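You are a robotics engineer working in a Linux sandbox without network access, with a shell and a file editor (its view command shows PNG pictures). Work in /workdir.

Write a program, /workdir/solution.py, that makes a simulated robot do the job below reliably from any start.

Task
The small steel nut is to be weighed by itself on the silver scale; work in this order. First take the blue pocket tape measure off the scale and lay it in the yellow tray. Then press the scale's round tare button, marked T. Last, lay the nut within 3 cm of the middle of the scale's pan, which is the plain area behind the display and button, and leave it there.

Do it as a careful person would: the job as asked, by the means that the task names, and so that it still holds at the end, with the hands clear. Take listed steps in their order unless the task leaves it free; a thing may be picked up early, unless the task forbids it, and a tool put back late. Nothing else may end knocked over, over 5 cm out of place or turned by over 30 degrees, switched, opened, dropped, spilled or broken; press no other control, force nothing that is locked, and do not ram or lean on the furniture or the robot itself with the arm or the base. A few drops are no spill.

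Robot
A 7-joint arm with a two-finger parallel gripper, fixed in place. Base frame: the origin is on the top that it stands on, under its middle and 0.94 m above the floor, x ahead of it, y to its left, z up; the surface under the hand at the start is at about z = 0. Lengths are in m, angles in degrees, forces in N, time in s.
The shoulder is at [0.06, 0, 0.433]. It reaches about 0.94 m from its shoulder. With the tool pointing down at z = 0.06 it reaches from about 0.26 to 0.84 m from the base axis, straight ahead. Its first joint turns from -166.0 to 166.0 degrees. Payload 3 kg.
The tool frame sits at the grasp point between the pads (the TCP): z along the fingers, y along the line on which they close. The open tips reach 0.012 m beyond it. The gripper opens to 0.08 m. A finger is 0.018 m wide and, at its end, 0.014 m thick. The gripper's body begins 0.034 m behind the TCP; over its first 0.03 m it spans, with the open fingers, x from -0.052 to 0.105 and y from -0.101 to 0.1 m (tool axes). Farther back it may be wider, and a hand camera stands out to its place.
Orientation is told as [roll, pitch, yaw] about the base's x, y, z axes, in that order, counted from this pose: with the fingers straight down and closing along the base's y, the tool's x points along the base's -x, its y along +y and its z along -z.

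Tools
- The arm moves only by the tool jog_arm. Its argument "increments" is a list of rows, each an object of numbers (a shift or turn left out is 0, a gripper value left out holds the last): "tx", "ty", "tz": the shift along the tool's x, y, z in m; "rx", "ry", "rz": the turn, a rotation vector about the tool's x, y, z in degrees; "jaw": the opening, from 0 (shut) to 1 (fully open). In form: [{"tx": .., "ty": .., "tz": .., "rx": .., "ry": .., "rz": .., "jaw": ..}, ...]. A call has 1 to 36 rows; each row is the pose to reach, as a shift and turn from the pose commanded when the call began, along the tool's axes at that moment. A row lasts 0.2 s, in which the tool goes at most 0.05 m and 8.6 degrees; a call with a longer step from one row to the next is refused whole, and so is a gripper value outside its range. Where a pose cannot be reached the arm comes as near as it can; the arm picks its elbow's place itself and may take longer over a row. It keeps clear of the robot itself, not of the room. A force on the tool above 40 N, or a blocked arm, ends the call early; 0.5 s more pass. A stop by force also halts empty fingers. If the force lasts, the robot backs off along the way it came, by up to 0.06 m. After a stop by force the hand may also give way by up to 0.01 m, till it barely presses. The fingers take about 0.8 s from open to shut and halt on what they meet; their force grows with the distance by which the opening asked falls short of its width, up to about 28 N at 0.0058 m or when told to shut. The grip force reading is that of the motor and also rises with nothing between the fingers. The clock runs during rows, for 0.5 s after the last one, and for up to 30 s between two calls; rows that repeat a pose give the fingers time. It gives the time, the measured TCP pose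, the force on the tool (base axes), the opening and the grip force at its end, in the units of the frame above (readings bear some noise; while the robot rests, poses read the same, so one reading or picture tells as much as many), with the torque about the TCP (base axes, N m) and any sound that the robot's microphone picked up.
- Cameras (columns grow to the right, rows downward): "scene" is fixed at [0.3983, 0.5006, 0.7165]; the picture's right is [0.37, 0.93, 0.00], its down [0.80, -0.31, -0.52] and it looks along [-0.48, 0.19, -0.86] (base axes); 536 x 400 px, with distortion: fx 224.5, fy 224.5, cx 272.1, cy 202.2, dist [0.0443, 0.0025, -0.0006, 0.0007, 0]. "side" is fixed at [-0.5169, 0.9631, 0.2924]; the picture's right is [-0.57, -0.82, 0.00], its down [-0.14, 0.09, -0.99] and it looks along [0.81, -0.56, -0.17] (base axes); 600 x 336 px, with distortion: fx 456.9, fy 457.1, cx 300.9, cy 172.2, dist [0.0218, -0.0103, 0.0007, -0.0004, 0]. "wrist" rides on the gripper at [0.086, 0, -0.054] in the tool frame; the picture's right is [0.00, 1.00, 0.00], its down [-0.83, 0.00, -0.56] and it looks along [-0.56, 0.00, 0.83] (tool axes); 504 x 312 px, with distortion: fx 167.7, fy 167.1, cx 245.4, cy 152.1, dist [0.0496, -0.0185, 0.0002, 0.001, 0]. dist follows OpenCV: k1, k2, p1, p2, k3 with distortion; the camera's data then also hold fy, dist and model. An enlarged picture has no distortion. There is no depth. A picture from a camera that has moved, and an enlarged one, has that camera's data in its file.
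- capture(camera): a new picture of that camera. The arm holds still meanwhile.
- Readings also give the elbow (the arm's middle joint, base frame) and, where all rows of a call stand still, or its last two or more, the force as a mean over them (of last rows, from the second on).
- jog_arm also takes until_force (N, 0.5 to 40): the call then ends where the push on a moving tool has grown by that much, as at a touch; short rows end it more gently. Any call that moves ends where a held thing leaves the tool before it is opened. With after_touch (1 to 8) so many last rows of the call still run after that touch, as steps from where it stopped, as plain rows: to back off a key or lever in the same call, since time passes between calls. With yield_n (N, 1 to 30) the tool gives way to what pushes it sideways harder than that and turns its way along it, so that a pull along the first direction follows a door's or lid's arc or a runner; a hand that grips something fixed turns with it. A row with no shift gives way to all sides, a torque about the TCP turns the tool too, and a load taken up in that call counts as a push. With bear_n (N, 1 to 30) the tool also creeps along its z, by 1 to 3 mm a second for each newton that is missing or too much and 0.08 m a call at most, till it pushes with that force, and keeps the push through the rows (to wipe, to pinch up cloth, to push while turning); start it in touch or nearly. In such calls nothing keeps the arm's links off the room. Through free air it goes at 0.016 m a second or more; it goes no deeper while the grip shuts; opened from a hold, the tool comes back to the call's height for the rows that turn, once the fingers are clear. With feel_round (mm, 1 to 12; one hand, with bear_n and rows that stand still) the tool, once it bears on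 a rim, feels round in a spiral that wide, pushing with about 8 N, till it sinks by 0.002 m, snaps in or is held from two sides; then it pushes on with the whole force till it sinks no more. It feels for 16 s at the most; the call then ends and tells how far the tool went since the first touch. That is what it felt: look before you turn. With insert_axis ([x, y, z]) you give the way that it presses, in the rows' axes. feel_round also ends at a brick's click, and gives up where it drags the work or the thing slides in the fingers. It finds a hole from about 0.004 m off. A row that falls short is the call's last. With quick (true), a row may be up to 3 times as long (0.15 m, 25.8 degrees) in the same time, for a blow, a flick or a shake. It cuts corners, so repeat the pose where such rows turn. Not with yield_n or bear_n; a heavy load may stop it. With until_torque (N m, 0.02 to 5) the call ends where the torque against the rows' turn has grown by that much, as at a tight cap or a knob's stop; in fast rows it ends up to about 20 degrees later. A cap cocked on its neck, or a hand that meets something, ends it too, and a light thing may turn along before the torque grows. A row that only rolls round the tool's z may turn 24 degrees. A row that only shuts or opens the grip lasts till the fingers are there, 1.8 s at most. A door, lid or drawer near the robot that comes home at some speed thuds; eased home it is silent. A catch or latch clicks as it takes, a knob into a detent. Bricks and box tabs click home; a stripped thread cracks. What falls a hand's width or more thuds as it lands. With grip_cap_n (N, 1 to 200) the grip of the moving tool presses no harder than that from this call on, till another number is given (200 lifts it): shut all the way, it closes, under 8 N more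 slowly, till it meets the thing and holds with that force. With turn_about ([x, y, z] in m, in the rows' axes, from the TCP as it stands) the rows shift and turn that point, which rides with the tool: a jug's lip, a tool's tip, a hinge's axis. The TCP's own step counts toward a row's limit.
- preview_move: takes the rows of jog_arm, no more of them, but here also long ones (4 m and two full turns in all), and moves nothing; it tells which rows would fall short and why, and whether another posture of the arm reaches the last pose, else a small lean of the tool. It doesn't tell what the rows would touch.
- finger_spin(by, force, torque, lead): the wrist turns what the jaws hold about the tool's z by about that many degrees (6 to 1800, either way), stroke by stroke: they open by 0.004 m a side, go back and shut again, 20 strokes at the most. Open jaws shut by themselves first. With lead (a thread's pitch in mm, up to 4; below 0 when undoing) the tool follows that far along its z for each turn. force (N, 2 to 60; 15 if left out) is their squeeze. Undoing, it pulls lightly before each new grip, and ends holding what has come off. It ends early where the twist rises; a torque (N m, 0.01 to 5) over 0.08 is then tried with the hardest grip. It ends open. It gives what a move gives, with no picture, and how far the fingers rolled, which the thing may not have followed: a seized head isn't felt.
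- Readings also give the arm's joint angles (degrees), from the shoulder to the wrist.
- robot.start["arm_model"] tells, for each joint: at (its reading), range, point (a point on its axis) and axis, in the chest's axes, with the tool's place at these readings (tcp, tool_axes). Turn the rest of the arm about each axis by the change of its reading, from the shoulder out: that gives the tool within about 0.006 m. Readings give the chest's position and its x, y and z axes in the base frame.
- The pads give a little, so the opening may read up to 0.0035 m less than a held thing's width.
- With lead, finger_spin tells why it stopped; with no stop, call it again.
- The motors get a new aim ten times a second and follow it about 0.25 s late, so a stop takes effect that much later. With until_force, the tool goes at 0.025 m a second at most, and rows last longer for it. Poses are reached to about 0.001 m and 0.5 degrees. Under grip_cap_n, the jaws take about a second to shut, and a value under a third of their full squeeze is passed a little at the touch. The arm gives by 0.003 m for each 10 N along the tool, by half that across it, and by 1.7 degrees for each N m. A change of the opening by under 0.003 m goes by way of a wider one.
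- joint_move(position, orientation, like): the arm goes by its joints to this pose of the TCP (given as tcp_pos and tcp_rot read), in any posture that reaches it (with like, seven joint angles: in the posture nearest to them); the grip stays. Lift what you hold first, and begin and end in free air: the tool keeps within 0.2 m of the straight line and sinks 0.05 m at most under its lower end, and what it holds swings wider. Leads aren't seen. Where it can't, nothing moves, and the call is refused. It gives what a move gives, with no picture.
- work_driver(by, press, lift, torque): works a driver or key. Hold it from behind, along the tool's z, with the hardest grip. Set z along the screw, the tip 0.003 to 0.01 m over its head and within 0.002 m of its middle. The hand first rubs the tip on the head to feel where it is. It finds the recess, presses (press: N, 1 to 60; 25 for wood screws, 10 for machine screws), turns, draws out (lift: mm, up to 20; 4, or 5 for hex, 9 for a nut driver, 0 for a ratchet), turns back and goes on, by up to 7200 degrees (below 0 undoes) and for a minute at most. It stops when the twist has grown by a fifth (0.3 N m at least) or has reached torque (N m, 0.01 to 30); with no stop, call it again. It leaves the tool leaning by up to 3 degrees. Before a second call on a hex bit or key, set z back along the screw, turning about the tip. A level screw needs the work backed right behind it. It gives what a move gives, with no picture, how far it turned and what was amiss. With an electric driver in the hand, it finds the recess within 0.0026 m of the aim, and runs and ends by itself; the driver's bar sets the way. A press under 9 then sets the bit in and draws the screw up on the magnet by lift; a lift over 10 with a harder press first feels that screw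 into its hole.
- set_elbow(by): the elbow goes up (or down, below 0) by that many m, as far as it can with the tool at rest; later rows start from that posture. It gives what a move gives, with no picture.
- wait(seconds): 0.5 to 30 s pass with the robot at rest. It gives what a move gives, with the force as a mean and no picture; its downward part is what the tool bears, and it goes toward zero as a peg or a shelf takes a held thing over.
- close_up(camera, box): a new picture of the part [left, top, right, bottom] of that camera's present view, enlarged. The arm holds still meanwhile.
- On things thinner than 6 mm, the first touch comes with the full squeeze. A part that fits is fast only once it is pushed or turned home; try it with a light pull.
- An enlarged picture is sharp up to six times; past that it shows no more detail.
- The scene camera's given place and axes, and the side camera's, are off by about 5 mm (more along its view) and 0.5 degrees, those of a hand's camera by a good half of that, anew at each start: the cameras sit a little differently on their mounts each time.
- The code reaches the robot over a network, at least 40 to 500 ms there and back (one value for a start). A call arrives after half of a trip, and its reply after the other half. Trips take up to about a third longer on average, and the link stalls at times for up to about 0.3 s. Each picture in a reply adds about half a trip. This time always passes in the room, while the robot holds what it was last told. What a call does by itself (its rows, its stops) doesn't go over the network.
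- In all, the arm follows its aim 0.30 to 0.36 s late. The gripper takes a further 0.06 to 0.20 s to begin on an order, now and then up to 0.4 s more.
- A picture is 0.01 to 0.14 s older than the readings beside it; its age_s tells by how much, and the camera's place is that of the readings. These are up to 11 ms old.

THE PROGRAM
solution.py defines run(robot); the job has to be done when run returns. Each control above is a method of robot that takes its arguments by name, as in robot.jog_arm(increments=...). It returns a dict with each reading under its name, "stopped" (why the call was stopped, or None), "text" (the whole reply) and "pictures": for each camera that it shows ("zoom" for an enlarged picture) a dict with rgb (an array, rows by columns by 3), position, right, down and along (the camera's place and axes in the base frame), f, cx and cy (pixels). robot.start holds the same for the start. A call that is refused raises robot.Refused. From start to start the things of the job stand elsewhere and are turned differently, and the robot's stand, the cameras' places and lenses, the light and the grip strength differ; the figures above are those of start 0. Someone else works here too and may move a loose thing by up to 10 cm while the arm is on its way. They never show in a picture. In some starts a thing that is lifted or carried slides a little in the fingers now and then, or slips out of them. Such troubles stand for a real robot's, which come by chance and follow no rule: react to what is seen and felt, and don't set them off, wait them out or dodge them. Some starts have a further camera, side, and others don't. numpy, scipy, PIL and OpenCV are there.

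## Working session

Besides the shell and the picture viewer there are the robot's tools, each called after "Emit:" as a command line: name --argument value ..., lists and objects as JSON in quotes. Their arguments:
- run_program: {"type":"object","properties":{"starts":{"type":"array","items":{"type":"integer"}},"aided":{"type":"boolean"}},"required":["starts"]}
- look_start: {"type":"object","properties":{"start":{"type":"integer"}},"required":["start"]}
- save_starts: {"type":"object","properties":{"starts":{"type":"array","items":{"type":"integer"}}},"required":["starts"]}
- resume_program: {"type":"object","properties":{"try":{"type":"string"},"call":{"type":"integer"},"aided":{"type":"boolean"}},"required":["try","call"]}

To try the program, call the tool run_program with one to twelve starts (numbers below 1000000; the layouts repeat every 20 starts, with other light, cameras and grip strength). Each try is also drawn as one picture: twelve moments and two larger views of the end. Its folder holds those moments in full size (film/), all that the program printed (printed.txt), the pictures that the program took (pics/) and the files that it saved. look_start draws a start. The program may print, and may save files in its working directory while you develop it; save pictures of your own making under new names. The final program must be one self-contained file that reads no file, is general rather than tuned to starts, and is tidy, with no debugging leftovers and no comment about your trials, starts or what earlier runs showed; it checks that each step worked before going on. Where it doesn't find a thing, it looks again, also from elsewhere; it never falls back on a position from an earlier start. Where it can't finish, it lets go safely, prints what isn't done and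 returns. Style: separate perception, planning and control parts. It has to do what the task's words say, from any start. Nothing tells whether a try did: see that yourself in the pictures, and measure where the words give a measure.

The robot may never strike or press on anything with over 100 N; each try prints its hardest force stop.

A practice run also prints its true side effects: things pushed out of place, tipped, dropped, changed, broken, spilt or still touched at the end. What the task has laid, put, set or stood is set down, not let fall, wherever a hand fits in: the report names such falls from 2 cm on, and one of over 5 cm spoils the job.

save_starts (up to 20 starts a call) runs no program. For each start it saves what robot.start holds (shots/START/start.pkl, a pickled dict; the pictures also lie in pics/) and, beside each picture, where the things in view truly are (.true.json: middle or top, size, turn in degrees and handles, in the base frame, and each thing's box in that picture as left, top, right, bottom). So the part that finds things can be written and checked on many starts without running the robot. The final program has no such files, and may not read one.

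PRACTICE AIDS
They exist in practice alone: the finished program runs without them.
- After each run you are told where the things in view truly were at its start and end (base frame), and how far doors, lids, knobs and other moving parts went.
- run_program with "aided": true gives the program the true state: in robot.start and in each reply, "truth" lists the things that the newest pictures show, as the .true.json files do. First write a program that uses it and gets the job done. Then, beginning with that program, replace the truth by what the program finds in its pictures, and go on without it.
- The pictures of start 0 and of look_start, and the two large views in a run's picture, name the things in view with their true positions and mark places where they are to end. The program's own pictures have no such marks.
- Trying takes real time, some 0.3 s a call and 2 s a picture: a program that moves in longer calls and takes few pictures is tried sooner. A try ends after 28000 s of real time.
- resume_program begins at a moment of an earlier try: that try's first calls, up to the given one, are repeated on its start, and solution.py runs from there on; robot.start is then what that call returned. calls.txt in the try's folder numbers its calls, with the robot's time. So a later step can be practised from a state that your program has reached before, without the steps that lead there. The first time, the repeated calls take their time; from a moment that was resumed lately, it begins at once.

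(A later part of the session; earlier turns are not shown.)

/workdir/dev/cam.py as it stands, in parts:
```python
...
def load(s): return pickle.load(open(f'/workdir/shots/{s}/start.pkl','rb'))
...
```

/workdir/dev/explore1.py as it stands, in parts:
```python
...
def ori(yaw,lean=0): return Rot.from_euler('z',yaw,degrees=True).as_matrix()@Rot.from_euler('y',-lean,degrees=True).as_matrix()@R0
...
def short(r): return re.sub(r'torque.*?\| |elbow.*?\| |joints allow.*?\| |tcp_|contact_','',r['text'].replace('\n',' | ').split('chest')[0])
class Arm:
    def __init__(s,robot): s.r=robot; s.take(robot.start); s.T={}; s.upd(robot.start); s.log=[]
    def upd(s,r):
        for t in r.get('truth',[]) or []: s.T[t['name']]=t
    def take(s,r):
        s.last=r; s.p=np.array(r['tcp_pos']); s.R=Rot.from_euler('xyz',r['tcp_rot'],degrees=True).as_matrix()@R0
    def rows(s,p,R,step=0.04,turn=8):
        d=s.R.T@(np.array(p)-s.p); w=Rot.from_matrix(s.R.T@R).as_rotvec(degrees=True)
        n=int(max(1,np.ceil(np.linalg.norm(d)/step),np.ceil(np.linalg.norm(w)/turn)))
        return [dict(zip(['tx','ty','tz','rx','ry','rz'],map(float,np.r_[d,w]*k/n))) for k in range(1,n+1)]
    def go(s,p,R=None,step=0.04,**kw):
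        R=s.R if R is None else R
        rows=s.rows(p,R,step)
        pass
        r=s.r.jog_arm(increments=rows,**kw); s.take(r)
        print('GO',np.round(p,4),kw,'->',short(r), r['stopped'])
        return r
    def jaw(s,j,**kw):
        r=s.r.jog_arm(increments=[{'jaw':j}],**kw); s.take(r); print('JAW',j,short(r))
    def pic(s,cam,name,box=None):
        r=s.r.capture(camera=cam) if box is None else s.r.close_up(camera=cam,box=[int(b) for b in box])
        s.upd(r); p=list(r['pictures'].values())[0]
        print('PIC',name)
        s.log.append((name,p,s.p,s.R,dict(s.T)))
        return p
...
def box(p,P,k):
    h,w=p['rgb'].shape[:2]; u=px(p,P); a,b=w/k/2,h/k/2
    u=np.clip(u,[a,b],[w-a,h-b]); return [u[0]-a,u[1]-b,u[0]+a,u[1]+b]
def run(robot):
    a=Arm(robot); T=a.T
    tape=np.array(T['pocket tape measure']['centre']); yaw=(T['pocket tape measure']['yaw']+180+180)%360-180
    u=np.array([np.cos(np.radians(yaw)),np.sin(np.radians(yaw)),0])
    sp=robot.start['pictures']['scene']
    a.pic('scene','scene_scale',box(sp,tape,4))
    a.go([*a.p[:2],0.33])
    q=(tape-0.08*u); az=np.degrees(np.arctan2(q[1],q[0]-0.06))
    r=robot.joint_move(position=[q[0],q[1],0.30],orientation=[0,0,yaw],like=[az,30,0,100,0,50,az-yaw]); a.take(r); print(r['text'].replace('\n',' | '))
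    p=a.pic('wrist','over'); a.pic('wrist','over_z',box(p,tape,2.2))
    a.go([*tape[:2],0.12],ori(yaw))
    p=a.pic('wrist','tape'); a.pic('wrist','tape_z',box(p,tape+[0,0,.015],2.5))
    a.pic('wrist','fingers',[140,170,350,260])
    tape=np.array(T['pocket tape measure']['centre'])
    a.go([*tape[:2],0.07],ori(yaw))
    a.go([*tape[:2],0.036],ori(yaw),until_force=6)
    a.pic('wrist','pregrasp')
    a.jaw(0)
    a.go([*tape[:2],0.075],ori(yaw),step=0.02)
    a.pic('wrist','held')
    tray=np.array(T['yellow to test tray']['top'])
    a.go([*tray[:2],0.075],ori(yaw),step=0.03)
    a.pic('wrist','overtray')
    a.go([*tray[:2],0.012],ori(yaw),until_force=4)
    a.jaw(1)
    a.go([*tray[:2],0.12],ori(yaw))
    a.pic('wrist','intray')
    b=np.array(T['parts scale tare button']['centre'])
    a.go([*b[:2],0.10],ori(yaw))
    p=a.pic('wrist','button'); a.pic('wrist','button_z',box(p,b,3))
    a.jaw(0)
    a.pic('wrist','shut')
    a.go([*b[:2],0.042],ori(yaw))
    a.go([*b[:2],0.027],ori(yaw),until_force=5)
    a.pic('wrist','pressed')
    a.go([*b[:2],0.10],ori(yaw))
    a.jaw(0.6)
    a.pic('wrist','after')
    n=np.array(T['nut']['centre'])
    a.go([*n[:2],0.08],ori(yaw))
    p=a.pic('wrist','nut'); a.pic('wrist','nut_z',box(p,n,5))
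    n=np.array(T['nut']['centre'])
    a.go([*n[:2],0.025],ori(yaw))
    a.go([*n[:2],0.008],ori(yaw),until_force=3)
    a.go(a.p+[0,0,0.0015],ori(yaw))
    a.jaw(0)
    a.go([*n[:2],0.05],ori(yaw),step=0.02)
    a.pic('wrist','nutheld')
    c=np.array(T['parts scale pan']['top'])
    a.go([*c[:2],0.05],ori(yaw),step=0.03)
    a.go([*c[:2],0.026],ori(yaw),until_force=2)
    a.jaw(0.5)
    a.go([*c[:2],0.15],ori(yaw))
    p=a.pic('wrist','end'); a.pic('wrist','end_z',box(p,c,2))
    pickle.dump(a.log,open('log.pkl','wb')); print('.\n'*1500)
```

```bash
cd /workdir; sed -i "s/; print('.\\\\n'\*1500)//" solution.py dev/explore1.py; tail -1 solution.py; grep -v '^\.$' runs/013_start9/printed.txt | grep -v PIC | sed -e 's/joint angles.*\] |//' | cut -c1-260; cd dev; cat > sheet.py <<'EOF'
import cv2, numpy as np
def sheet(ims,path,cols=3,w=504,h=313,names=None):
    out=[]
    for i,im in enumerate(ims):
        im=np.ascontiguousarray(im)
        if im.ndim==2: im=np.dstack([im]*3)
        k=min(w/im.shape[1],h/im.shape[0]); im=cv2.resize(im[:,:,::-1],None,fx=k,fy=k,interpolation=cv2.INTER_AREA if k<1 else cv2.INTER_CUBIC)
        c=np.zeros((h,w,3),np.uint8); c[:im.shape[0],:im.shape[1]]=im[:h,:w]
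        if names: cv2.putText(c,str(names[i]),(4,14),0,0.45,(0,0,255),1)
        out.append(c)
    while len(out)%cols: out.append(np.zeros((h,w,3),np.uint8))
    cv2.imwrite(path,np.vstack([np.hstack(out[i:i+cols]) for i in range(0,len(out),cols)]))
EOF
python3 -c "
from sheet import *; import pickle
L=pickle.load(open('../runs/013_start9/log.pkl','rb')); L=[l for l in L if l[0] not in('tape','button','nut','end')]
sheet([l[1]['rgb'] for l in L],'v/a.png',names=[l[0] for l in L],cols=4,w=440,h=273)"
```

```text
    pickle.dump(a.log,open('log.pkl','wb'))
GO [-0.1137  0.5434  0.33  ] {} -> time_s: 1.6 | pos: [-0.1129, 0.543, 0.3306] | rot: [0.0, 0.0, 0.0] | force: [0.4, 0.1, 0.3] | finger_gap: 0.0801 | gripper_force: 0.1 |   None
time_s: 4.6 | tcp_pos: [0.3489, 0.6222, 0.2996] | tcp_rot: [0.1, 0.1, 44.9] | contact_force: [0.7, -0.4, 0.9] | torque: [0.02, 0.01, 0.0] | finger_gap: 0.0801 | gripper_force: 0.0 |  chest axes: [[1.0, -0.0001, 0.0], [0.0001, 1.0, 0.0], [0.0, 0.0, 1.0]]
GO [0.405 0.679 0.12 ] {} -> time_s: 6.9 | pos: [0.4052, 0.6777, 0.1219] | rot: [-0.1, -0.1, 45.0] | force: [-0.2, -0.3, 1.1] | finger_gap: 0.0801 | gripper_force: 0.0 |   None
GO [0.405 0.679 0.07 ] {} -> time_s: 8.8 | pos: [0.4042, 0.68, 0.0686] | rot: [-0.1, -0.1, 44.9] | force: [1.3, -0.2, 0.2] | finger_gap: 0.0801 | gripper_force: 0.1 |   None
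GO [0.405 0.679 0.036] {'until_force': 6} -> time_s: 10.9 | pos: [0.4045, 0.6792, 0.0353] | rot: [-0.1, -0.1, 44.9] | force: [-0.1, -0.9, 1.0] | finger_gap: 0.0801 | gripper_force: 0.1 |   None
JAW 0 time_s: 12.9 | pos: [0.4046, 0.6794, 0.0356] | rot: [-0.1, 0.1, 45.1] | force: [-0.5, 0.2, -0.3] | mean force: [-0.1, -0.14, 0.23] | finger_gap: 0.0647 | gripper_force: 24.4 |  
GO [0.405 0.679 0.075] {} -> time_s: 14.1 | pos: [0.4047, 0.679, 0.0755] | rot: [0.0, 0.0, 45.1] | force: [-0.4, -0.6, -1.0] | finger_gap: 0.0647 | gripper_force: 24.2 |   None
GO [0.115 0.482 0.075] {} -> time_s: 17.5 | pos: [0.1166, 0.4815, 0.0751] | rot: [0.0, -0.1, 45.1] | force: [0.2, 0.1, -0.8] | finger_gap: 0.0647 | gripper_force: 23.8 |   None
GO [0.115 0.482 0.012] {'until_force': 4} -> time_s: 21.0 | pos: [0.115, 0.4821, 0.0217] | rot: [-0.1, -0.1, 45.1] | force: [0.3, 0.0, 0.0] | finger_gap: 0.0647 | gripper_force: 23.8 |   stopped in row 2: the force on the tool changed by as much as was asked; 
JAW 1 time_s: 22.4 | pos: [0.115, 0.4819, 0.0216] | rot: [0.4, -0.1, 45.1] | force: [0.5, 0.7, -0.1] | mean force: [-0.01, 0.18, 0.08] | finger_gap: 0.0798 | gripper_force: 0.0 |  
GO [0.115 0.482 0.12 ] {} -> time_s: 24.6 | pos: [0.1151, 0.4838, 0.1207] | rot: [-0.1, 0.0, 45.1] | force: [-0.8, -0.7, 0.7] | finger_gap: 0.0798 | gripper_force: 0.0 |   None
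GO [0.296 0.715 0.1  ] {} -> time_s: 28.1 | pos: [0.2974, 0.7138, 0.0986] | rot: [-0.3, 0.1, 44.7] | force: [0.0, 0.3, 0.1] | finger_gap: 0.0798 | gripper_force: 0.1 |   None
JAW 0 time_s: 30.5 | pos: [0.2967, 0.7138, 0.099] | rot: [-0.3, 0.1, 44.7] | force: [-0.5, 0.0, -0.6] | mean force: [0.05, 0.19, 0.03] | finger_gap: 0.0 | gripper_force: 18.7 |  
GO [0.296 0.715 0.042] {} -> time_s: 32.1 | pos: [0.2949, 0.7157, 0.0413] | rot: [0.2, 0.1, 45.1] | force: [-0.9, 0.1, 0.0] | finger_gap: 0.0 | gripper_force: 18.2 |   None
GO [0.296 0.715 0.027] {'until_force': 5} -> time_s: 33.7 | pos: [0.2964, 0.7153, 0.0313] | rot: [0.2, 0.1, 45.1] | force: [-1.2, 0.2, 1.5] | finger_gap: 0.0 | gripper_force: 18.5 |   stopped in row 1: the force on the tool changed by as much as was asked; the
GO [0.296 0.715 0.1  ] {} -> time_s: 35.2 | pos: [0.2947, 0.7137, 0.0991] | rot: [-0.2, -0.1, 44.6] | force: [0.1, 0.2, -0.9] | finger_gap: 0.0 | gripper_force: 18.9 |   None
JAW 0.6 time_s: 36.8 | pos: [0.2949, 0.714, 0.0994] | rot: [-0.2, -0.1, 44.6] | force: [0.6, 0.1, 0.7] | mean force: [0.03, -0.07, -0.03] | finger_gap: 0.0484 | gripper_force: 0.0 |  
GO [0.233 0.658 0.08 ] {} -> time_s: 39.3 | pos: [0.2345, 0.6574, 0.0795] | rot: [-0.2, -0.1, 45.1] | force: [0.3, -0.9, 0.3] | finger_gap: 0.0484 | gripper_force: 0.0 |   None
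GO [0.233 0.658 0.025] {} -> time_s: 41.0 | pos: [0.2321, 0.6577, 0.0264] | rot: [0.2, -0.1, 45.1] | force: [1.0, 0.0, -0.2] | finger_gap: 0.0484 | gripper_force: 0.0 |   None
GO [0.233 0.658 0.008] {'until_force': 3} -> time_s: 42.6 | pos: [0.2327, 0.6581, 0.0126] | rot: [0.2, -0.1, 45.1] | force: [-0.2, 1.0, 0.4] | finger_gap: 0.0483 | gripper_force: 0.1 |   stopped in row 1: the force on the tool changed by as much as was asked; 
GO [0.2327 0.6581 0.0141] {} -> time_s: 43.6 | pos: [0.2331, 0.658, 0.014] | rot: [-0.3, 0.5, 45.1] | force: [0.2, 0.2, 0.6] | finger_gap: 0.0484 | gripper_force: 0.1 |   None
JAW 0 time_s: 45.2 | pos: [0.2332, 0.658, 0.0142] | rot: [-0.3, 0.5, 45.1] | force: [0.3, 0.0, 0.3] | mean force: [0.01, 0.04, 0.09] | finger_gap: 0.0155 | gripper_force: 23.5 |  
GO [0.233 0.658 0.05 ] {} -> time_s: 46.6 | pos: [0.2331, 0.6582, 0.0487] | rot: [0.2, -0.1, 45.1] | force: [0.1, -0.3, -0.9] | finger_gap: 0.0155 | gripper_force: 24.0 |   None
GO [0.408 0.68  0.05 ] {} -> time_s: 48.8 | pos: [0.4071, 0.6787, 0.0506] | rot: [0.2, -0.1, 44.7] | force: [-0.2, -0.1, -1.0] | finger_gap: 0.0155 | gripper_force: 24.1 |   None
GO [0.408 0.68  0.026] {'until_force': 2} -> time_s: 50.7 | pos: [0.4082, 0.6803, 0.0323] | rot: [-0.2, -0.1, 45.1] | force: [0.3, 0.0, 1.4] | finger_gap: 0.0155 | gripper_force: 24.2 |   stopped in row 1: the force on the tool changed by as much as was asked;
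JAW 0.5 time_s: 52.1 | pos: [0.4081, 0.6802, 0.0323] | rot: [-0.2, -0.1, 45.1] | force: [0.1, 0.6, 0.0] | mean force: [0.06, -0.06, 0.09] | finger_gap: 0.0404 | gripper_force: 0.0 |  
GO [0.408 0.68  0.15 ] {} -> time_s: 53.6 | pos: [0.4084, 0.6804, 0.1515] | rot: [-0.2, -0.1, 45.1] | force: [0.6, 0.5, 0.4] | finger_gap: 0.0404 | gripper_force: 0.1 |   None
```

View /workdir/dev/v/a.png

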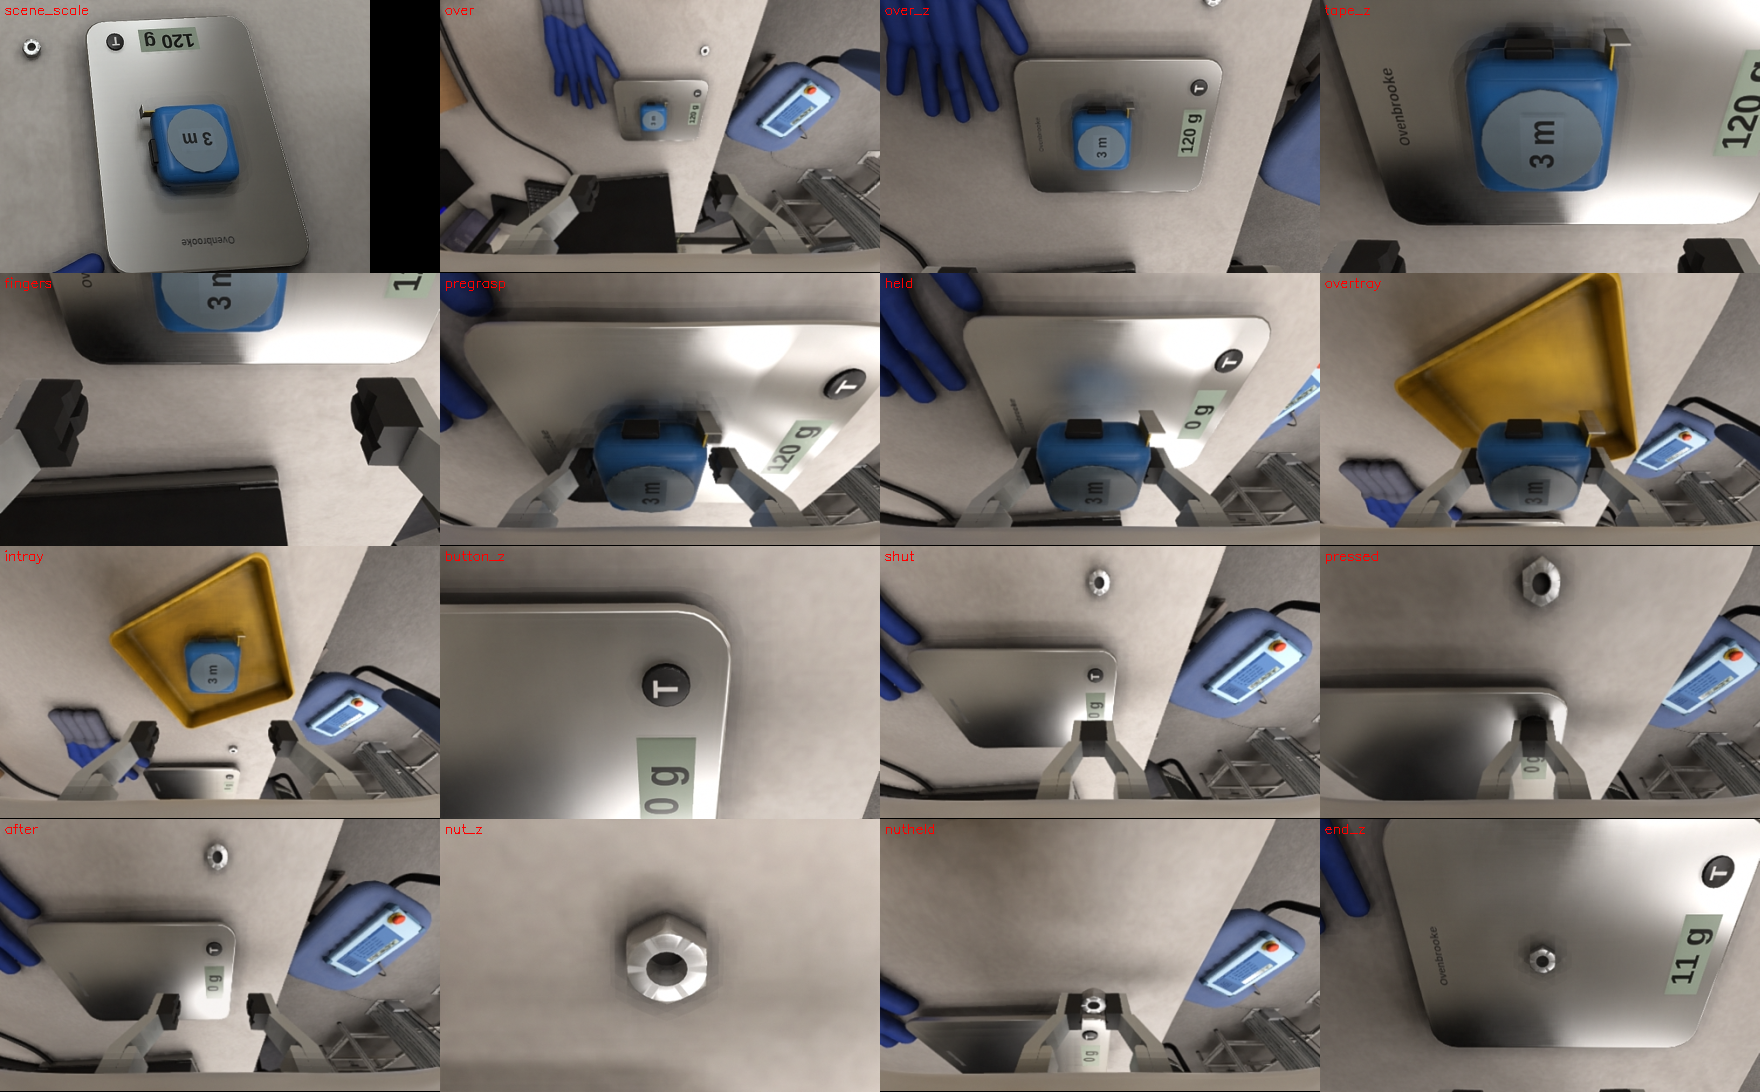

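```bash
cd /workdir; grep "until_force': 5" runs/013_start9/printed.txt; python3 - <<'EOF'
s=open('dev/explore1.py').read()
s=s.replace("class Arm:","""import builtins
LOG=open('log.txt','w')
def print(*a): builtins.print(*a,file=LOG,flush=True)
class Arm:""")
s=s.replace("""    a.go([*tape[:2],0.12],ori(yaw))
    p=a.pic('wrist','tape')""","""    tape=np.array(T['pocket tape measure']['centre'])
    for dy in (-45,45):
        a.go([*tape[:2],0.12],ori(yaw+dy)); p=a.pic('wrist','tape%d'%dy); a.pic('wrist','tape_z%d'%dy,box(p,tape+[0,0,.015],2.5))
    a.go([*tape[:2],0.12],ori(yaw))
    p=a.pic('wrist','tape')""")
s=s.replace("    a.pic('wrist','fingers',[140,170,350,260])\n","")
s=s.replace("    a.pic('wrist','pregrasp')\n","").replace("    a.pic('wrist','held')\n","").replace("    a.pic('wrist','shut')\n","").replace("    a.pic('wrist','pressed')\n","").replace("    a.pic('wrist','after')\n","").replace("    a.pic('wrist','nutheld')\n","")
s=s.replace("""    a.go([*b[:2],0.027],ori(yaw),until_force=5)
""","""    a.go([*b[:2],0.036],ori(yaw))
    if robot.start['tcp_pos'][0]<0.1:
        for z in np.arange(0.034,0.0275,-0.0006):
            r=robot.jog_arm(increments=[{'tz':0.0006}]*3); print('STEP',round(z,4),short(r))
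        a.take(r)
    else: a.go([*b[:2],0.026],ori(yaw),until_force=9)
""")
s=s.replace("    a.go([*tape[:2],0.07],ori(yaw))\n","    a.go([*tape[:2],0.07],ori(yaw)); print('TRUTH',T['pocket tape measure'])\n")
s=s.replace("    a.pic('wrist','overtray')\n","    a.pic('wrist','overtray'); tray=np.array(T['yellow to test tray']['top']); a.go([*tray[:2],0.075],ori(yaw),step=0.03)\n")
s=s.replace("def run(robot):\n    a=Arm(robot); T=a.T","def run(robot):\n    a=Arm(robot)\n    try: job(a,robot)\n    finally: pickle.dump(a.log,open('log.pkl','wb'))\ndef job(a,robot):\n    T=a.T")
s=s.replace("    pickle.dump(a.log,open('log.pkl','wb'))\n","    a.pic('scene','scene_end')\n") if False else s
open('solution.py','w').write(s); open('dev/explore2.py','w').write(s)
EOF
```

```text
GO [0.296 0.715 0.027] {'until_force': 5} -> time_s: 33.7 | pos: [0.2964, 0.7153, 0.0313] | rot: [0.2, 0.1, 45.1] | force: [-1.2, 0.2, 1.5] | finger_gap: 0.0 | gripper_force: 18.5 | joint angles: [73.3, 74.7, -2.7, 57.8, 3.8, 47.6, 25.0] |  stopped in row 1: the force on the tool changed by as much as was asked; the commanded pose now lies on the row's line, as far along as the tool got
```

Emit:
run_program --starts '[6,8,19,15,17,5,2,12]' --aided true

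```text
start 6: the program ran to its end; ended at 67 s after 58 calls; force stops 0; side effects: none; picture: runs/014_start6/film.png
truly, at the start (base frame, m): pocket tape measure middle [0.406, 0.679, 0.034], turned -135.0 degrees; yellow to test tray top [0.036, 0.459, 0.002], turned -21.0 degrees; parts scale tare button middle [0.296, 0.715, 0.019], slid to -0.0 (shut 0.0, open 0.002); nut middle [0.233, 0.658, 0.004], turned -135.0 degrees; parts scale pan top [0.409, 0.68, 0.018], turned -135.0 degrees; yellow tray middle [0.036, 0.459, 0.018], turned -21.0 degrees
truly, at the end (base frame, m): pocket tape measure middle [0.036, 0.46, 0.02], turned -135.0 degrees; yellow to test tray top [0.036, 0.459, 0.002], turned -21.0 degrees; parts scale tare button middle [0.296, 0.715, 0.019], slid to -0.0 (shut 0.0, open 0.002); nut middle [0.41, 0.682, 0.022], turned -135.0 degrees; parts scale pan top [0.409, 0.68, 0.018], turned -135.0 degrees; parts scale middle [0.396, 0.693, 0.009], turned -135.0 degrees; pull-out desk tray middle [0.397, 0.608, -0.099], slid to 0.0 (shut 0.0, open 0.25); work glove middle [0.414, 0.465, 0.011]; laptop lid middle [0.675, 0.758, 0.159], turned to 96.0 degrees (shut 0.0, open 125.0); laptop lead middle [0.628, 0.357, 0.005]; laptop middle [0.771, 0.877, 0.01], turned 141.0 degrees; paper towel roll middle [0.445, 0.239, 0.105], turned -135.0 degrees
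truly, parts that move: parts scale tare button slides from 0 (shut) to 2 (open) mm: -0 at the start, -0 to 2 on the way, -0 at the end; laptop lid turns from 0 (shut) to 125 (open) degrees: 96 at the start, 96 to 96 on the way, 96 at the end; pull-out desk tray slides from 0 (shut) to 250 (open) mm: 0 at the start, 0 to 0 on the way, 0 at the end

start 8: the program ran to its end; ended at 57 s after 48 calls; force stops 0; side effects: none; picture: runs/014_start8/film.png
truly, at the start (base frame, m): pocket tape measure middle [0.37, 0.714, 0.034], turned -135.0 degrees; yellow to test tray top [0.163, 0.348, 0.002], turned -114.0 degrees; parts scale tare button middle [0.261, 0.75, 0.019], slid to -0.0 (shut 0.0, open 0.002); nut middle [0.198, 0.693, 0.004], turned -135.0 degrees; parts scale pan top [0.373, 0.716, 0.018], turned -135.0 degrees; paper towel roll middle [0.41, 0.275, 0.105], turned -135.0 degrees; long cardboard box middle [0.576, 0.209, 0.068], turned -143.0 degrees; laptop lead middle [0.593, 0.392, 0.005]; right monitor screen middle [0.74, 0.163, 0.402], turned to 2.9 degrees (shut -4.0, open 14.0); right monitor middle [0.755, 0.144, 0.172], turned -142.0 degrees; laptop power supply middle [0.29, 0.092, 0.014], turned -135.0 degrees; work glove middle [0.378, 0.501, 0.011]; yellow tray middle [0.163, 0.348, 0.018], turned -114.0 degrees; fuse carton middle [0.46, -0.177, 0.208], turned -140.0 degrees; pack of surface wipes middle [0.315, -0.074, 0.027], turned -131.0 degrees
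truly, at the end (base frame, m): pocket tape measure middle [0.163, 0.348, 0.02], turned -135.0 degrees; yellow to test tray top [0.163, 0.349, 0.002], turned -114.0 degrees; parts scale tare button middle [0.261, 0.75, 0.019], slid to -0.0 (shut 0.0, open 0.002); nut middle [0.373, 0.715, 0.022], turned -134.0 degrees; parts scale pan top [0.373, 0.716, 0.018], turned -135.0 degrees; parts scale middle [0.36, 0.729, 0.009], turned -135.0 degrees; work glove middle [0.378, 0.501, 0.011]; laptop lid middle [0.639, 0.794, 0.159], turned to 96.0 degrees (shut 0.0, open 125.0); laptop lead middle [0.593, 0.392, 0.005]; laptop middle [0.735, 0.912, 0.01], turned 141.0 degrees; paper towel roll middle [0.41, 0.275, 0.105], turned -135.0 degrees; yellow tray middle [0.163, 0.349, 0.018], turned -114.0 degrees
truly, parts that move: parts scale tare button slides from 0 (shut) to 2 (open) mm: -0 at the start, -0 to 1.5 on the way, -0 at the end; right monitor screen turns from -4 (shut) to 14 (open) degrees: 2.9 at the start, 2.9 to 2.9 on the way, 2.9 at the end; laptop lid turns from 0 (shut) to 125 (open) degrees: 96 at the start, 96 to 96 on the way, 96 at the end

start 19: the program ran to its end; ended at 59 s after 48 calls; force stops 1, the hardest at 40 N; side effects: none; picture: runs/014_start19/film.png
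truly, at the start (base frame, m): pocket tape measure middle [0.717, 0.193, 0.034], turned 180.0 degrees; yellow to test tray top [0.318, 0.289, 0.002], turned 11.0 degrees; parts scale tare button middle [0.665, 0.296, 0.019], slid to -0.0 (shut 0.0, open 0.002); nut middle [0.58, 0.3, 0.004], turned -180.0 degrees; parts scale pan top [0.72, 0.192, 0.018], turned 180.0 degrees; yellow tray middle [0.318, 0.289, 0.018], turned 11.0 degrees
truly, at the end (base frame, m): pocket tape measure middle [0.316, 0.29, 0.02], turned 180.0 degrees; yellow to test tray top [0.319, 0.289, 0.002], turned 11.0 degrees; parts scale tare button middle [0.666, 0.297, 0.019], slid to -0.0 (shut 0.0, open 0.002); nut middle [0.72, 0.194, 0.022], turned -180.0 degrees; parts scale pan top [0.72, 0.193, 0.018], turned 179.0 degrees; parts scale middle [0.72, 0.211, 0.009], turned 179.0 degrees; pull-out desk tray middle [0.66, 0.149, -0.099], slid to 0.0 (shut 0.0, open 0.25); work glove middle [0.572, 0.037, 0.011]; laptop lid middle [0.963, 0.059, 0.159], turned to 96.0 degrees (shut 0.0, open 125.0); laptop lead middle [0.647, -0.192, 0.005]; yellow tray middle [0.319, 0.289, 0.018], turned 11.0 degrees; laptop middle [1.115, 0.075, 0.01], turned 96.0 degrees; paper towel roll middle [0.434, -0.146, 0.105], turned -180.0 degrees
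truly, parts that move: parts scale tare button slides from 0 (shut) to 2 (open) mm: -0 at the start, -0 to 1.3 on the way, -0 at the end; laptop lid turns from 0 (shut) to 125 (open) degrees: 96 at the start, 96 to 96 on the way, 96 at the end; pull-out desk tray slides from 0 (shut) to 250 (open) mm: 0 at the start, 0 to 0 on the way, 0 at the end

start 15: the program ran to its end; ended at 65 s after 48 calls; force stops 1, the hardest at 40 N; side effects: pocket tape was dropped, not set down; pocket tape measure was let fall 5 cm into its place; picture: runs/014_start15/film.png
truly, at the start (base frame, m): pocket tape measure middle [0.37, 0.573, 0.034], turned -135.0 degrees; yellow to test tray top [0.081, 0.465, 0.002], turned -63.0 degrees; parts scale tare button middle [0.261, 0.609, 0.019], slid to -0.0 (shut 0.0, open 0.002); nut middle [0.198, 0.552, 0.004], turned -135.0 degrees; parts scale pan top [0.373, 0.574, 0.018], turned -135.0 degrees; work glove middle [0.378, 0.359, 0.011]; yellow tray middle [0.081, 0.465, 0.018], turned -63.0 degrees; parts scale middle [0.36, 0.587, 0.009], turned -135.0 degrees; paper towel roll middle [0.41, 0.133, 0.105], turned -135.0 degrees
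truly, at the end (base frame, m): pocket tape measure middle [0.189, 0.517, 0.016], turned -158.0 degrees; yellow to test tray top [0.089, 0.454, 0.002], turned -63.0 degrees; parts scale tare button middle [0.261, 0.609, 0.019], slid to -0.0 (shut 0.0, open 0.002); nut middle [0.375, 0.575, 0.022], turned -135.0 degrees; parts scale pan top [0.373, 0.574, 0.018], turned -135.0 degrees; parts scale middle [0.36, 0.587, 0.009], turned -135.0 degrees; work glove middle [0.378, 0.359, 0.011]; laptop lid middle [0.639, 0.652, 0.159], turned to 96.0 degrees (shut 0.0, open 125.0); yellow tray middle [0.089, 0.454, 0.018], turned -63.0 degrees; laptop lead middle [0.593, 0.251, 0.005]; laptop middle [0.735, 0.771, 0.01], turned 141.0 degrees; paper towel roll middle [0.41, 0.133, 0.105], turned -135.0 degrees
truly, parts that move: parts scale tare button slides from 0 (shut) to 2 (open) mm: -0 at the start, -0 to 1.6 on the way, -0 at the end; laptop lid turns from 0 (shut) to 125 (open) degrees: 96 at the start, 96 to 96 on the way, 96 at the end

start 17: the program ran to its end; ended at 86 s after 58 calls; force stops 0; side effects: none; picture: runs/014_start17/film.png
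truly, at the start (base frame, m): pocket tape measure middle [0.37, 0.643, 0.034], turned -135.0 degrees; yellow to test tray top [0.13, 0.338, 0.002], turned 55.0 degrees; parts scale tare button middle [0.261, 0.68, 0.019], slid to -0.0 (shut 0.0, open 0.002); nut middle [0.198, 0.622, 0.004], turned -135.0 degrees; parts scale pan top [0.373, 0.645, 0.018], turned -135.0 degrees; yellow tray middle [0.13, 0.338, 0.018], turned 55.0 degrees
truly, at the end (base frame, m): pocket tape measure middle [0.129, 0.338, 0.02], turned -135.0 degrees; yellow to test tray top [0.13, 0.339, 0.002], turned 55.0 degrees; parts scale tare button middle [0.261, 0.68, 0.019], slid to -0.0 (shut 0.0, open 0.002); nut middle [0.372, 0.645, 0.022], turned -135.0 degrees; parts scale pan top [0.373, 0.645, 0.018], turned -135.0 degrees; parts scale middle [0.36, 0.658, 0.009], turned -135.0 degrees; work glove middle [0.378, 0.43, 0.011]; laptop lid middle [0.639, 0.723, 0.159], turned to 96.0 degrees (shut 0.0, open 125.0); yellow tray middle [0.13, 0.339, 0.018], turned 55.0 degrees; laptop lead middle [0.593, 0.322, 0.005]; laptop middle [0.735, 0.842, 0.01], turned 141.0 degrees; paper towel roll middle [0.41, 0.204, 0.105], turned -135.0 degrees
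truly, parts that move: parts scale tare button slides from 0 (shut) to 2 (open) mm: -0 at the start, -0 to 2 on the way, -0 at the end; laptop lid turns from 0 (shut) to 125 (open) degrees: 96 at the start, 96 to 96 on the way, 96 at the end

start 5: the program ran to its end; ended at 51 s after 48 calls; force stops 1, the hardest at 40 N; side effects: none; picture: runs/014_start5/film.png
truly, at the start (base frame, m): pocket tape measure middle [0.405, 0.608, 0.034], turned -135.0 degrees; yellow to test tray top [0.107, 0.419, 0.002], turned -23.0 degrees; parts scale tare button middle [0.296, 0.644, 0.019], slid to -0.0 (shut 0.0, open 0.002); nut middle [0.233, 0.587, 0.004], turned -135.0 degrees; parts scale pan top [0.408, 0.61, 0.018], turned -135.0 degrees; paper towel roll middle [0.445, 0.169, 0.105], turned -135.0 degrees; work glove middle [0.414, 0.395, 0.011]; yellow tray middle [0.107, 0.419, 0.018], turned -23.0 degrees; long cardboard box middle [0.612, 0.103, 0.068], turned -143.0 degrees; laptop power supply middle [0.325, -0.014, 0.014], turned -135.0 degrees; laptop lead middle [0.628, 0.286, 0.005]; parts scale middle [0.396, 0.622, 0.009], turned -135.0 degrees
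truly, at the end (base frame, m): pocket tape measure middle [0.234, 0.499, 0.016], turned -135.0 degrees; yellow to test tray top [0.096, 0.431, 0.002], turned -23.0 degrees; parts scale tare button middle [0.296, 0.644, 0.019], slid to -0.0 (shut 0.0, open 0.002); nut middle [0.408, 0.61, 0.022], turned -135.0 degrees; parts scale pan top [0.408, 0.61, 0.018], turned -135.0 degrees; parts scale middle [0.396, 0.623, 0.009], turned -135.0 degrees; pull-out desk tray middle [0.397, 0.537, -0.099], slid to 0.0 (shut 0.0, open 0.25); work glove middle [0.414, 0.395, 0.011]; laptop lid middle [0.674, 0.687, 0.159], turned to 96.0 degrees (shut 0.0, open 125.0); yellow tray middle [0.096, 0.431, 0.018], turned -23.0 degrees; laptop lead middle [0.628, 0.286, 0.005]; laptop middle [0.771, 0.806, 0.01], turned 141.0 degrees; paper towel roll middle [0.445, 0.169, 0.105], turned -135.0 degrees
truly, parts that move: parts scale tare button slides from 0 (shut) to 2 (open) mm: -0 at the start, -0 to 1.8 on the way, -0 at the end; laptop lid turns from 0 (shut) to 125 (open) degrees: 96 at the start, 96 to 96 on the way, 96 at the end; pull-out desk tray slides from 0 (shut) to 250 (open) mm: 0 at the start, 0 to 0 on the way, 0 at the end

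start 2: the program ran to its end; ended at 57 s after 48 calls; force stops 0; side effects: none; picture: runs/014_start2/film.png
truly, at the start (base frame, m): pocket tape measure middle [0.441, 0.643, 0.034], turned -135.0 degrees; yellow to test tray top [0.156, 0.556, 0.002], turned 130.0 degrees; parts scale tare button middle [0.331, 0.68, 0.019], slid to -0.0 (shut 0.0, open 0.002); nut middle [0.269, 0.622, 0.004], turned -135.0 degrees; parts scale pan top [0.444, 0.645, 0.018], turned -135.0 degrees; work glove middle [0.449, 0.43, 0.011]; paper towel roll middle [0.481, 0.204, 0.105], turned -135.0 degrees; yellow tray middle [0.156, 0.556, 0.018], turned 130.0 degrees; parts scale middle [0.431, 0.658, 0.009], turned -135.0 degrees; pull-out desk tray middle [0.432, 0.572, -0.099], slid to 0.0 (shut 0.0, open 0.25); laptop power supply middle [0.361, 0.021, 0.014], turned -135.0 degrees; laptop lead middle [0.664, 0.321, 0.005]
truly, at the end (base frame, m): pocket tape measure middle [0.157, 0.558, 0.02], turned -135.0 degrees; yellow to test tray top [0.156, 0.557, 0.002], turned 130.0 degrees; parts scale tare button middle [0.331, 0.68, 0.019], slid to -0.0 (shut 0.0, open 0.002); nut middle [0.443, 0.645, 0.022], turned -135.0 degrees; parts scale pan top [0.444, 0.645, 0.018], turned -135.0 degrees; parts scale middle [0.431, 0.658, 0.009], turned -135.0 degrees; pull-out desk tray middle [0.432, 0.572, -0.099], slid to 0.0 (shut 0.0, open 0.25); work glove middle [0.449, 0.43, 0.011]; laptop lid middle [0.71, 0.723, 0.159], turned to 96.0 degrees (shut 0.0, open 125.0); yellow tray middle [0.156, 0.557, 0.018], turned 130.0 degrees; laptop lead middle [0.664, 0.321, 0.005]; laptop middle [0.806, 0.841, 0.01], turned 141.0 degrees; paper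 towel roll middle [0.481, 0.204, 0.105], turned -135.0 degrees
truly, parts that move: parts scale tare button slides from 0 (shut) to 2 (open) mm: -0 at the start, -0 to 1.4 on the way, -0 at the end; pull-out desk tray slides from 0 (shut) to 250 (open) mm: 0 at the start, 0 to 0 on the way, 0 at the end; laptop lid turns from 0 (shut) to 125 (open) degrees: 96 at the start, 96 to 96 on the way, 96 at the end

start 12: the program ran to its end; ended at 53 s after 48 calls; force stops 1, the hardest at 40 N; side effects: none; picture: runs/014_start12/film.png
truly, at the start (base frame, m): pocket tape measure middle [0.405, 0.608, 0.034], turned -135.0 degrees; yellow to test tray top [0.073, 0.349, 0.002], turned 161.0 degrees; parts scale tare button middle [0.296, 0.644, 0.019], slid to -0.0 (shut 0.0, open 0.002); nut middle [0.233, 0.587, 0.004], turned -135.0 degrees; parts scale pan top [0.408, 0.61, 0.018], turned -135.0 degrees; paper towel roll middle [0.445, 0.169, 0.105], turned -135.0 degrees; long cardboard box middle [0.612, 0.103, 0.068], turned -143.0 degrees; right monitor screen middle [0.776, 0.057, 0.402], turned to 2.9 degrees (shut -4.0, open 14.0); laptop power supply middle [0.325, -0.014, 0.014], turned -135.0 degrees; laptop lead middle [0.628, 0.286, 0.005]; work glove middle [0.414, 0.395, 0.011]; right monitor middle [0.79, 0.038, 0.172], turned -142.0 degrees; pack of surface wipes middle [0.35, -0.18, 0.027], turned -131.0 degrees; fuse carton middle [0.495, -0.283, 0.208], turned -140.0 degrees
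truly, at the end (base frame, m): pocket tape measure middle [0.072, 0.349, 0.02], turned -135.0 degrees; yellow to test tray top [0.074, 0.348, 0.002], turned 160.0 degrees; parts scale tare button middle [0.296, 0.644, 0.019], slid to -0.0 (shut 0.0, open 0.002); nut middle [0.409, 0.612, 0.022], turned -135.0 degrees; parts scale pan top [0.408, 0.61, 0.018], turned -135.0 degrees; parts scale middle [0.396, 0.622, 0.009], turned -135.0 degrees; work glove middle [0.414, 0.395, 0.011]; laptop lid middle [0.674, 0.687, 0.159], turned to 96.0 degrees (shut 0.0, open 125.0); laptop lead middle [0.628, 0.286, 0.005]; laptop middle [0.771, 0.806, 0.01], turned 141.0 degrees; paper towel roll middle [0.445, 0.169, 0.105], turned -135.0 degrees; yellow tray middle [0.074, 0.348, 0.018], turned 160.0 degrees
truly, parts that move: parts scale tare button slides from 0 (shut) to 2 (open) mm: -0 at the start, -0 to 1.5 on the way, -0 at the end; right monitor screen turns from -4 (shut) to 14 (open) degrees: 2.9 at the start, 2.9 to 2.9 on the way, 2.9 at the end; laptop lid turns from 0 (shut) to 125 (open) degrees: 96 at the start, 96 to 96 on the way, 96 at the end
```

```bash
cd /workdir; f(){ sed -e 's/joint angles[^|]*| //; s/rot: [^|]*| //; s/ | gripper_force:/ gf/; s/time_s: //; s/; the commanded pose.*//' ; }; for s in 19 12 15 5; do echo == $s; grep -v -e PIC -e TRUTH runs/014_start$s/log.txt | grep -B1 -A1 -i -e 'stopped' -e sound -e reach | grep -v "until_force': [239]}.*changed by as much"| f | cut -c1-330; done; echo; grep STEP runs/014_start6/log.txt | f | cut -c1-200
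```

```text
== 19
GO [0.318 0.289 0.075] {} -> 26.2 | pos: [0.3172, 0.2898, 0.0745] | force: [-0.2, -0.1, -1.1] | finger_gap: 0.065 gf 43.1 |  None
GO [0.318 0.289 0.012] {'until_force': 4} -> 29.4 | pos: [0.318, 0.2892, 0.0228] | force: [0.6, 0.5, -1.3] | finger_gap: 0.065 gf 42.7 |  stopped in row 2: the force on the tool changed by as much as was asked
JAW 1 30.6 | pos: [0.3179, 0.2892, 0.0228] | force: [-0.3, -0.4, 0.3] | mean force: [0.07, -0.03, -0.2] | finger_gap: 0.0798 gf 0.0 | 
--
GO [0.665 0.296 0.036] {} -> 39.7 | pos: [0.6644, 0.2958, 0.0363] | force: [0.1, 0.5, -0.1] | finger_gap: 0.0 gf 33.2 |  None
GO [0.665 0.296 0.026] {'until_force': 9} -> 41.0 | pos: [0.6661, 0.2966, 0.0314] | force: [-0.5, -1.8, 2.2] | finger_gap: 0.0067 gf 0.2 |  stopped in row 1: the force on the tool passed its limit at 40 N (the readings are from after the stop)
GO [0.665 0.296 0.1  ] {} -> 42.2 | pos: [0.6647, 0.2963, 0.0972] | force: [0.9, -0.5, 0.0] | finger_gap: 0.0 gf 0.1 |  None
--
GO [0.58  0.3   0.025] {} -> 46.9 | pos: [0.5799, 0.3002, 0.025] | force: [0.4, 0.7, 0.3] | finger_gap: 0.0475 gf 0.1 |  None
GO [0.5793 0.3003 0.0138] {} -> 49.5 | pos: [0.5791, 0.2993, 0.0133] | force: [0.4, 0.4, -0.2] | finger_gap: 0.0475 gf 0.1 |  None
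--
GO [0.72  0.193 0.05 ] {} -> 54.1 | pos: [0.7202, 0.1941, 0.0497] | force: [-0.6, 0.5, 0.4] | finger_gap: 0.0154 gf 43.6 |  None
JAW 0.5 57.1 | pos: [0.7196, 0.1937, 0.0303] | force: [-0.2, 0.0, 1.1] | mean force: [-0.03, 0.34, 0.36] | finger_gap: 0.0404 gf 0.0 | 
== 12
GO [0.073 0.349 0.075] {} -> 22.2 | pos: [0.0724, 0.3484, 0.0747] | force: [0.1, -0.1, -0.9] | finger_gap: 0.0646 gf 31.5 |  None
GO [0.073 0.349 0.012] {'until_force': 4} -> 25.3 | pos: [0.0727, 0.3484, 0.0225] | force: [-0.7, 0.9, -1.3] | finger_gap: 0.0646 gf 31.8 |  stopped in row 2: the force on the tool changed by as much as was asked
JAW 1 26.4 | pos: [0.0727, 0.3485, 0.0224] | force: [-0.7, 0.0, 0.0] | mean force: [-0.21, -0.28, 0.26] | finger_gap: 0.08 gf 0.1 | 
--
GO [0.296 0.644 0.036] {} -> 34.7 | pos: [0.295, 0.6438, 0.036] | force: [0.5, -0.4, 0.1] | finger_gap: 0.0 gf 25.3 |  None
GO [0.296 0.644 0.1  ] {} -> 37.3 | pos: [0.2962, 0.6436, 0.0991] | force: [0.3, 1.0, -1.1] | finger_gap: 0.0 gf 25.5 |  None
--
GO [0.233 0.587 0.025] {} -> 41.5 | pos: [0.2329, 0.5864, 0.0257] | force: [0.5, 0.2, -0.2] | finger_gap: 0.0478 gf 0.1 |  None
GO [0.2322 0.587  0.014 ] {} -> 44.0 | pos: [0.2322, 0.5867, 0.014] | force: [0.5, 0.4, 0.1] | finger_gap: 0.0481 gf 0.1 |  None
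--
GO [0.408 0.61  0.05 ] {} -> 48.3 | pos: [0.4087, 0.6083, 0.05] | force: [0.0, -1.1, 0.1] | finger_gap: 0.0155 gf 32.2 |  None
GO [0.408 0.61  0.026] {'until_force': 2} -> 50.0 | pos: [0.408, 0.611, 0.0323] | force: [0.4, -0.2, -0.3] | finger_gap: 0.0155 gf 31.9 |  stopped in row 1: the force on the tool passed its limit at 40 N (the readings are from after the stop)
JAW 0.5 51.3 | pos: [0.4081, 0.611, 0.0322] | force: [0.3, 0.5, 0.4] | mean force: [-0.01, 0.09, 0.21] | finger_gap: 0.0403 gf 0.0 | 
== 15
GO [0.37  0.573 0.075] {} -> 23.0 | pos: [0.3705, 0.5717, 0.0754] | force: [1.0, -0.1, -1.7] | finger_gap: 0.0647 gf 30.0 |  None
GO [0.081 0.465 0.075] {} -> 26.5 | pos: [0.0826, 0.4633, 0.0784] | force: [-0.3, 0.4, -0.3] | finger_gap: 0.0 gf 21.1 |  stopped in row 11: the held thing left the tool
GO [0.079 0.463 0.075] {} -> 28.1 | pos: [0.0797, 0.4638, 0.0748] | force: [0.5, 0.0, -0.6] | finger_gap: 0.0 gf 21.5 |  None
GO [0.079 0.463 0.012] {'until_force': 4} -> 31.7 | pos: [0.0805, 0.4631, 0.0163] | force: [0.4, 0.2, 0.7] | finger_gap: 0.0 gf 21.5 |  stopped in row 2: the force on the tool changed by as much as was asked
JAW 1 33.2 | pos: [0.0804, 0.4634, 0.0163] | force: [-0.2, -0.1, 1.2] | mean force: [-0.57, 0.25, 2.26] | finger_gap: 0.0639 gf 0.1 | 
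--
GO [0.261 0.609 0.036] {} -> 42.7 | pos: [0.261, 0.6082, 0.0356] | force: [0.1, -0.2, 0.0] | finger_gap: 0.0 gf 20.6 |  None
GO [0.261 0.609 0.1  ] {} -> 45.5 | pos: [0.2615, 0.6098, 0.0999] | force: [-0.6, 0.3, 1.5] | finger_gap: 0.0 gf 20.1 |  None
--
GO [0.222 0.564 0.025] {} -> 51.1 | pos: [0.2184, 0.5628, 0.0246] | force: [0.0, -0.7, -0.5] | finger_gap: 0.0476 gf 0.0 |  None
GO [0.2217 0.5628 0.0139] {} -> 54.0 | pos: [0.2227, 0.5618, 0.0142] | force: [0.8, -0.3, -0.5] | finger_gap: 0.0476 gf 0.1 |  None
--
GO [0.373 0.574 0.05 ] {} -> 59.0 | pos: [0.3724, 0.5739, 0.0512] | force: [0.5, 0.3, -0.8] | finger_gap: 0.0154 gf 29.8 |  None
JAW 0.5 62.4 | pos: [0.3741, 0.5743, 0.0322] | force: [0.2, 0.2, 0.2] | mean force: [-0.08, 0.03, -0.05] | finger_gap: 0.0403 gf 0.0 | 
== 5
GO [0.405 0.608 0.075] {} -> 16.9 | pos: [0.4041, 0.6079, 0.0765] | force: [-0.3, 0.1, -1.5] | finger_gap: 0.0647 gf 32.1 |  None
GO [0.107 0.419 0.075] {} -> 19.9 | pos: [0.1292, 0.4323, 0.0759] | force: [0.0, 0.7, 0.2] | finger_gap: 0.0001 gf 24.8 |  stopped in row 12: the held thing left the tool
GO [0.107 0.419 0.075] {} -> 21.2 | pos: [0.1082, 0.4195, 0.0748] | force: [-0.1, -0.7, -0.4] | finger_gap: 0.0001 gf 25.4 |  None
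GO [0.107 0.419 0.012] {'until_force': 4} -> 24.4 | pos: [0.1067, 0.4182, 0.0165] | force: [-0.1, -0.2, 0.4] | finger_gap: 0.0001 gf 0.1 |  stopped in row 2: the force on the tool passed its limit at 40 N (the readings are from after the stop)
JAW 1 26.0 | pos: [0.1066, 0.4181, 0.0165] | force: [-0.5, -0.2, 0.7] | mean force: [0.13, 0.03, 0.26] | finger_gap: 0.0802 gf 0.1 | 
--
GO [0.296 0.644 0.036] {} -> 33.4 | pos: [0.2951, 0.6432, 0.036] | force: [-0.8, -2.1, 0.4] | finger_gap: 0.0 gf 23.3 |  None
GO [0.296 0.644 0.1  ] {} -> 35.6 | pos: [0.2951, 0.6458, 0.0973] | force: [0.2, -0.1, 0.1] | finger_gap: 0.0 gf 22.9 |  None
--
GO [0.233 0.587 0.025] {} -> 39.5 | pos: [0.2331, 0.5863, 0.0252] | force: [0.1, -0.2, -0.4] | finger_gap: 0.0475 gf 0.0 |  None
GO [0.2337 0.5879 0.0138] {} -> 41.9 | pos: [0.2338, 0.5868, 0.0144] | force: [-0.2, -0.5, -0.4] | finger_gap: 0.0475 gf 0.0 |  None
--
GO [0.408 0.61  0.05 ] {} -> 46.1 | pos: [0.4079, 0.6081, 0.0495] | force: [-0.4, 0.1, -0.1] | finger_gap: 0.0154 gf 31.3 |  None
JAW 0.5 49.1 | pos: [0.4085, 0.6105, 0.0322] | force: [0.3, 0.5, -0.8] | mean force: [0.01, 0.13, 0.06] | finger_gap: 0.0402 gf 0.0 | 

STEP 0.034 37.0 | pos: [0.2968, 0.7149, 0.0348] | force: [0.0, 0.4, 0.4] | mean force: [0.16, 0.06, -0.01] | finger_gap: 0.0 gf 27.5 | 
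STEP 0.0334 38.3 | pos: [0.2967, 0.7151, 0.0338] | force: [0.5, -0.6, -0.3] | mean force: [0.13, -0.26, -0.16] | finger_gap: 0.0 gf 28.1 | 
STEP 0.0328 39.6 | pos: [0.2967, 0.7151, 0.0339] | force: [-0.9, 0.6, -0.1] | mean force: [0.13, -0.09, 0.36] | finger_gap: 0.0 gf 27.1 | 
STEP 0.0322 40.9 | pos: [0.296, 0.7155, 0.033] | force: [0.2, -0.4, 0.5] | mean force: [0.13, -0.1, 0.3] | finger_gap: 0.0 gf 27.9 | 
STEP 0.0316 42.2 | pos: [0.2967, 0.7152, 0.0323] | force: [0.2, 1.4, 1.2] | mean force: [-0.72, 0.72, 0.94] | finger_gap: 0.0 gf 28.6 | 
STEP 0.031 43.5 | pos: [0.2968, 0.7151, 0.0322] | force: [-0.2, 0.6, 1.4] | mean force: [-0.44, 0.79, 1.4] | finger_gap: 0.0 gf 28.1 | 
STEP 0.0304 44.9 | pos: [0.2967, 0.7147, 0.0315] | force: [0.3, -0.4, 1.5] | mean force: [0.28, 0.25, 1.77] | finger_gap: 0.0 gf 28.0 | 
STEP 0.0298 46.2 | pos: [0.2972, 0.7154, 0.0313] | force: [-1.3, -0.3, 1.9] | mean force: [-1.14, -1.66, 2.14] | finger_gap: 0.0 gf 27.6 | 
STEP 0.0292 47.5 | pos: [0.2972, 0.7154, 0.0309] | force: [0.0, 2.1, 3.3] | mean force: [0.41, 1.03, 2.63] | finger_gap: 0.0 gf 28.4 | 
STEP 0.0286 48.8 | pos: [0.2972, 0.7153, 0.0309] | force: [0.9, 0.3, 3.2] | mean force: [0.84, 1.39, 2.96] | finger_gap: 0.0 gf 27.9 | 
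STEP 0.028 50.1 | pos: [0.2972, 0.7153, 0.0309] | force: [0.4, 1.1, 3.3] | mean force: [0.26, 0.91, 3.18] | finger_gap: 0.0 gf 27.8 | 
```

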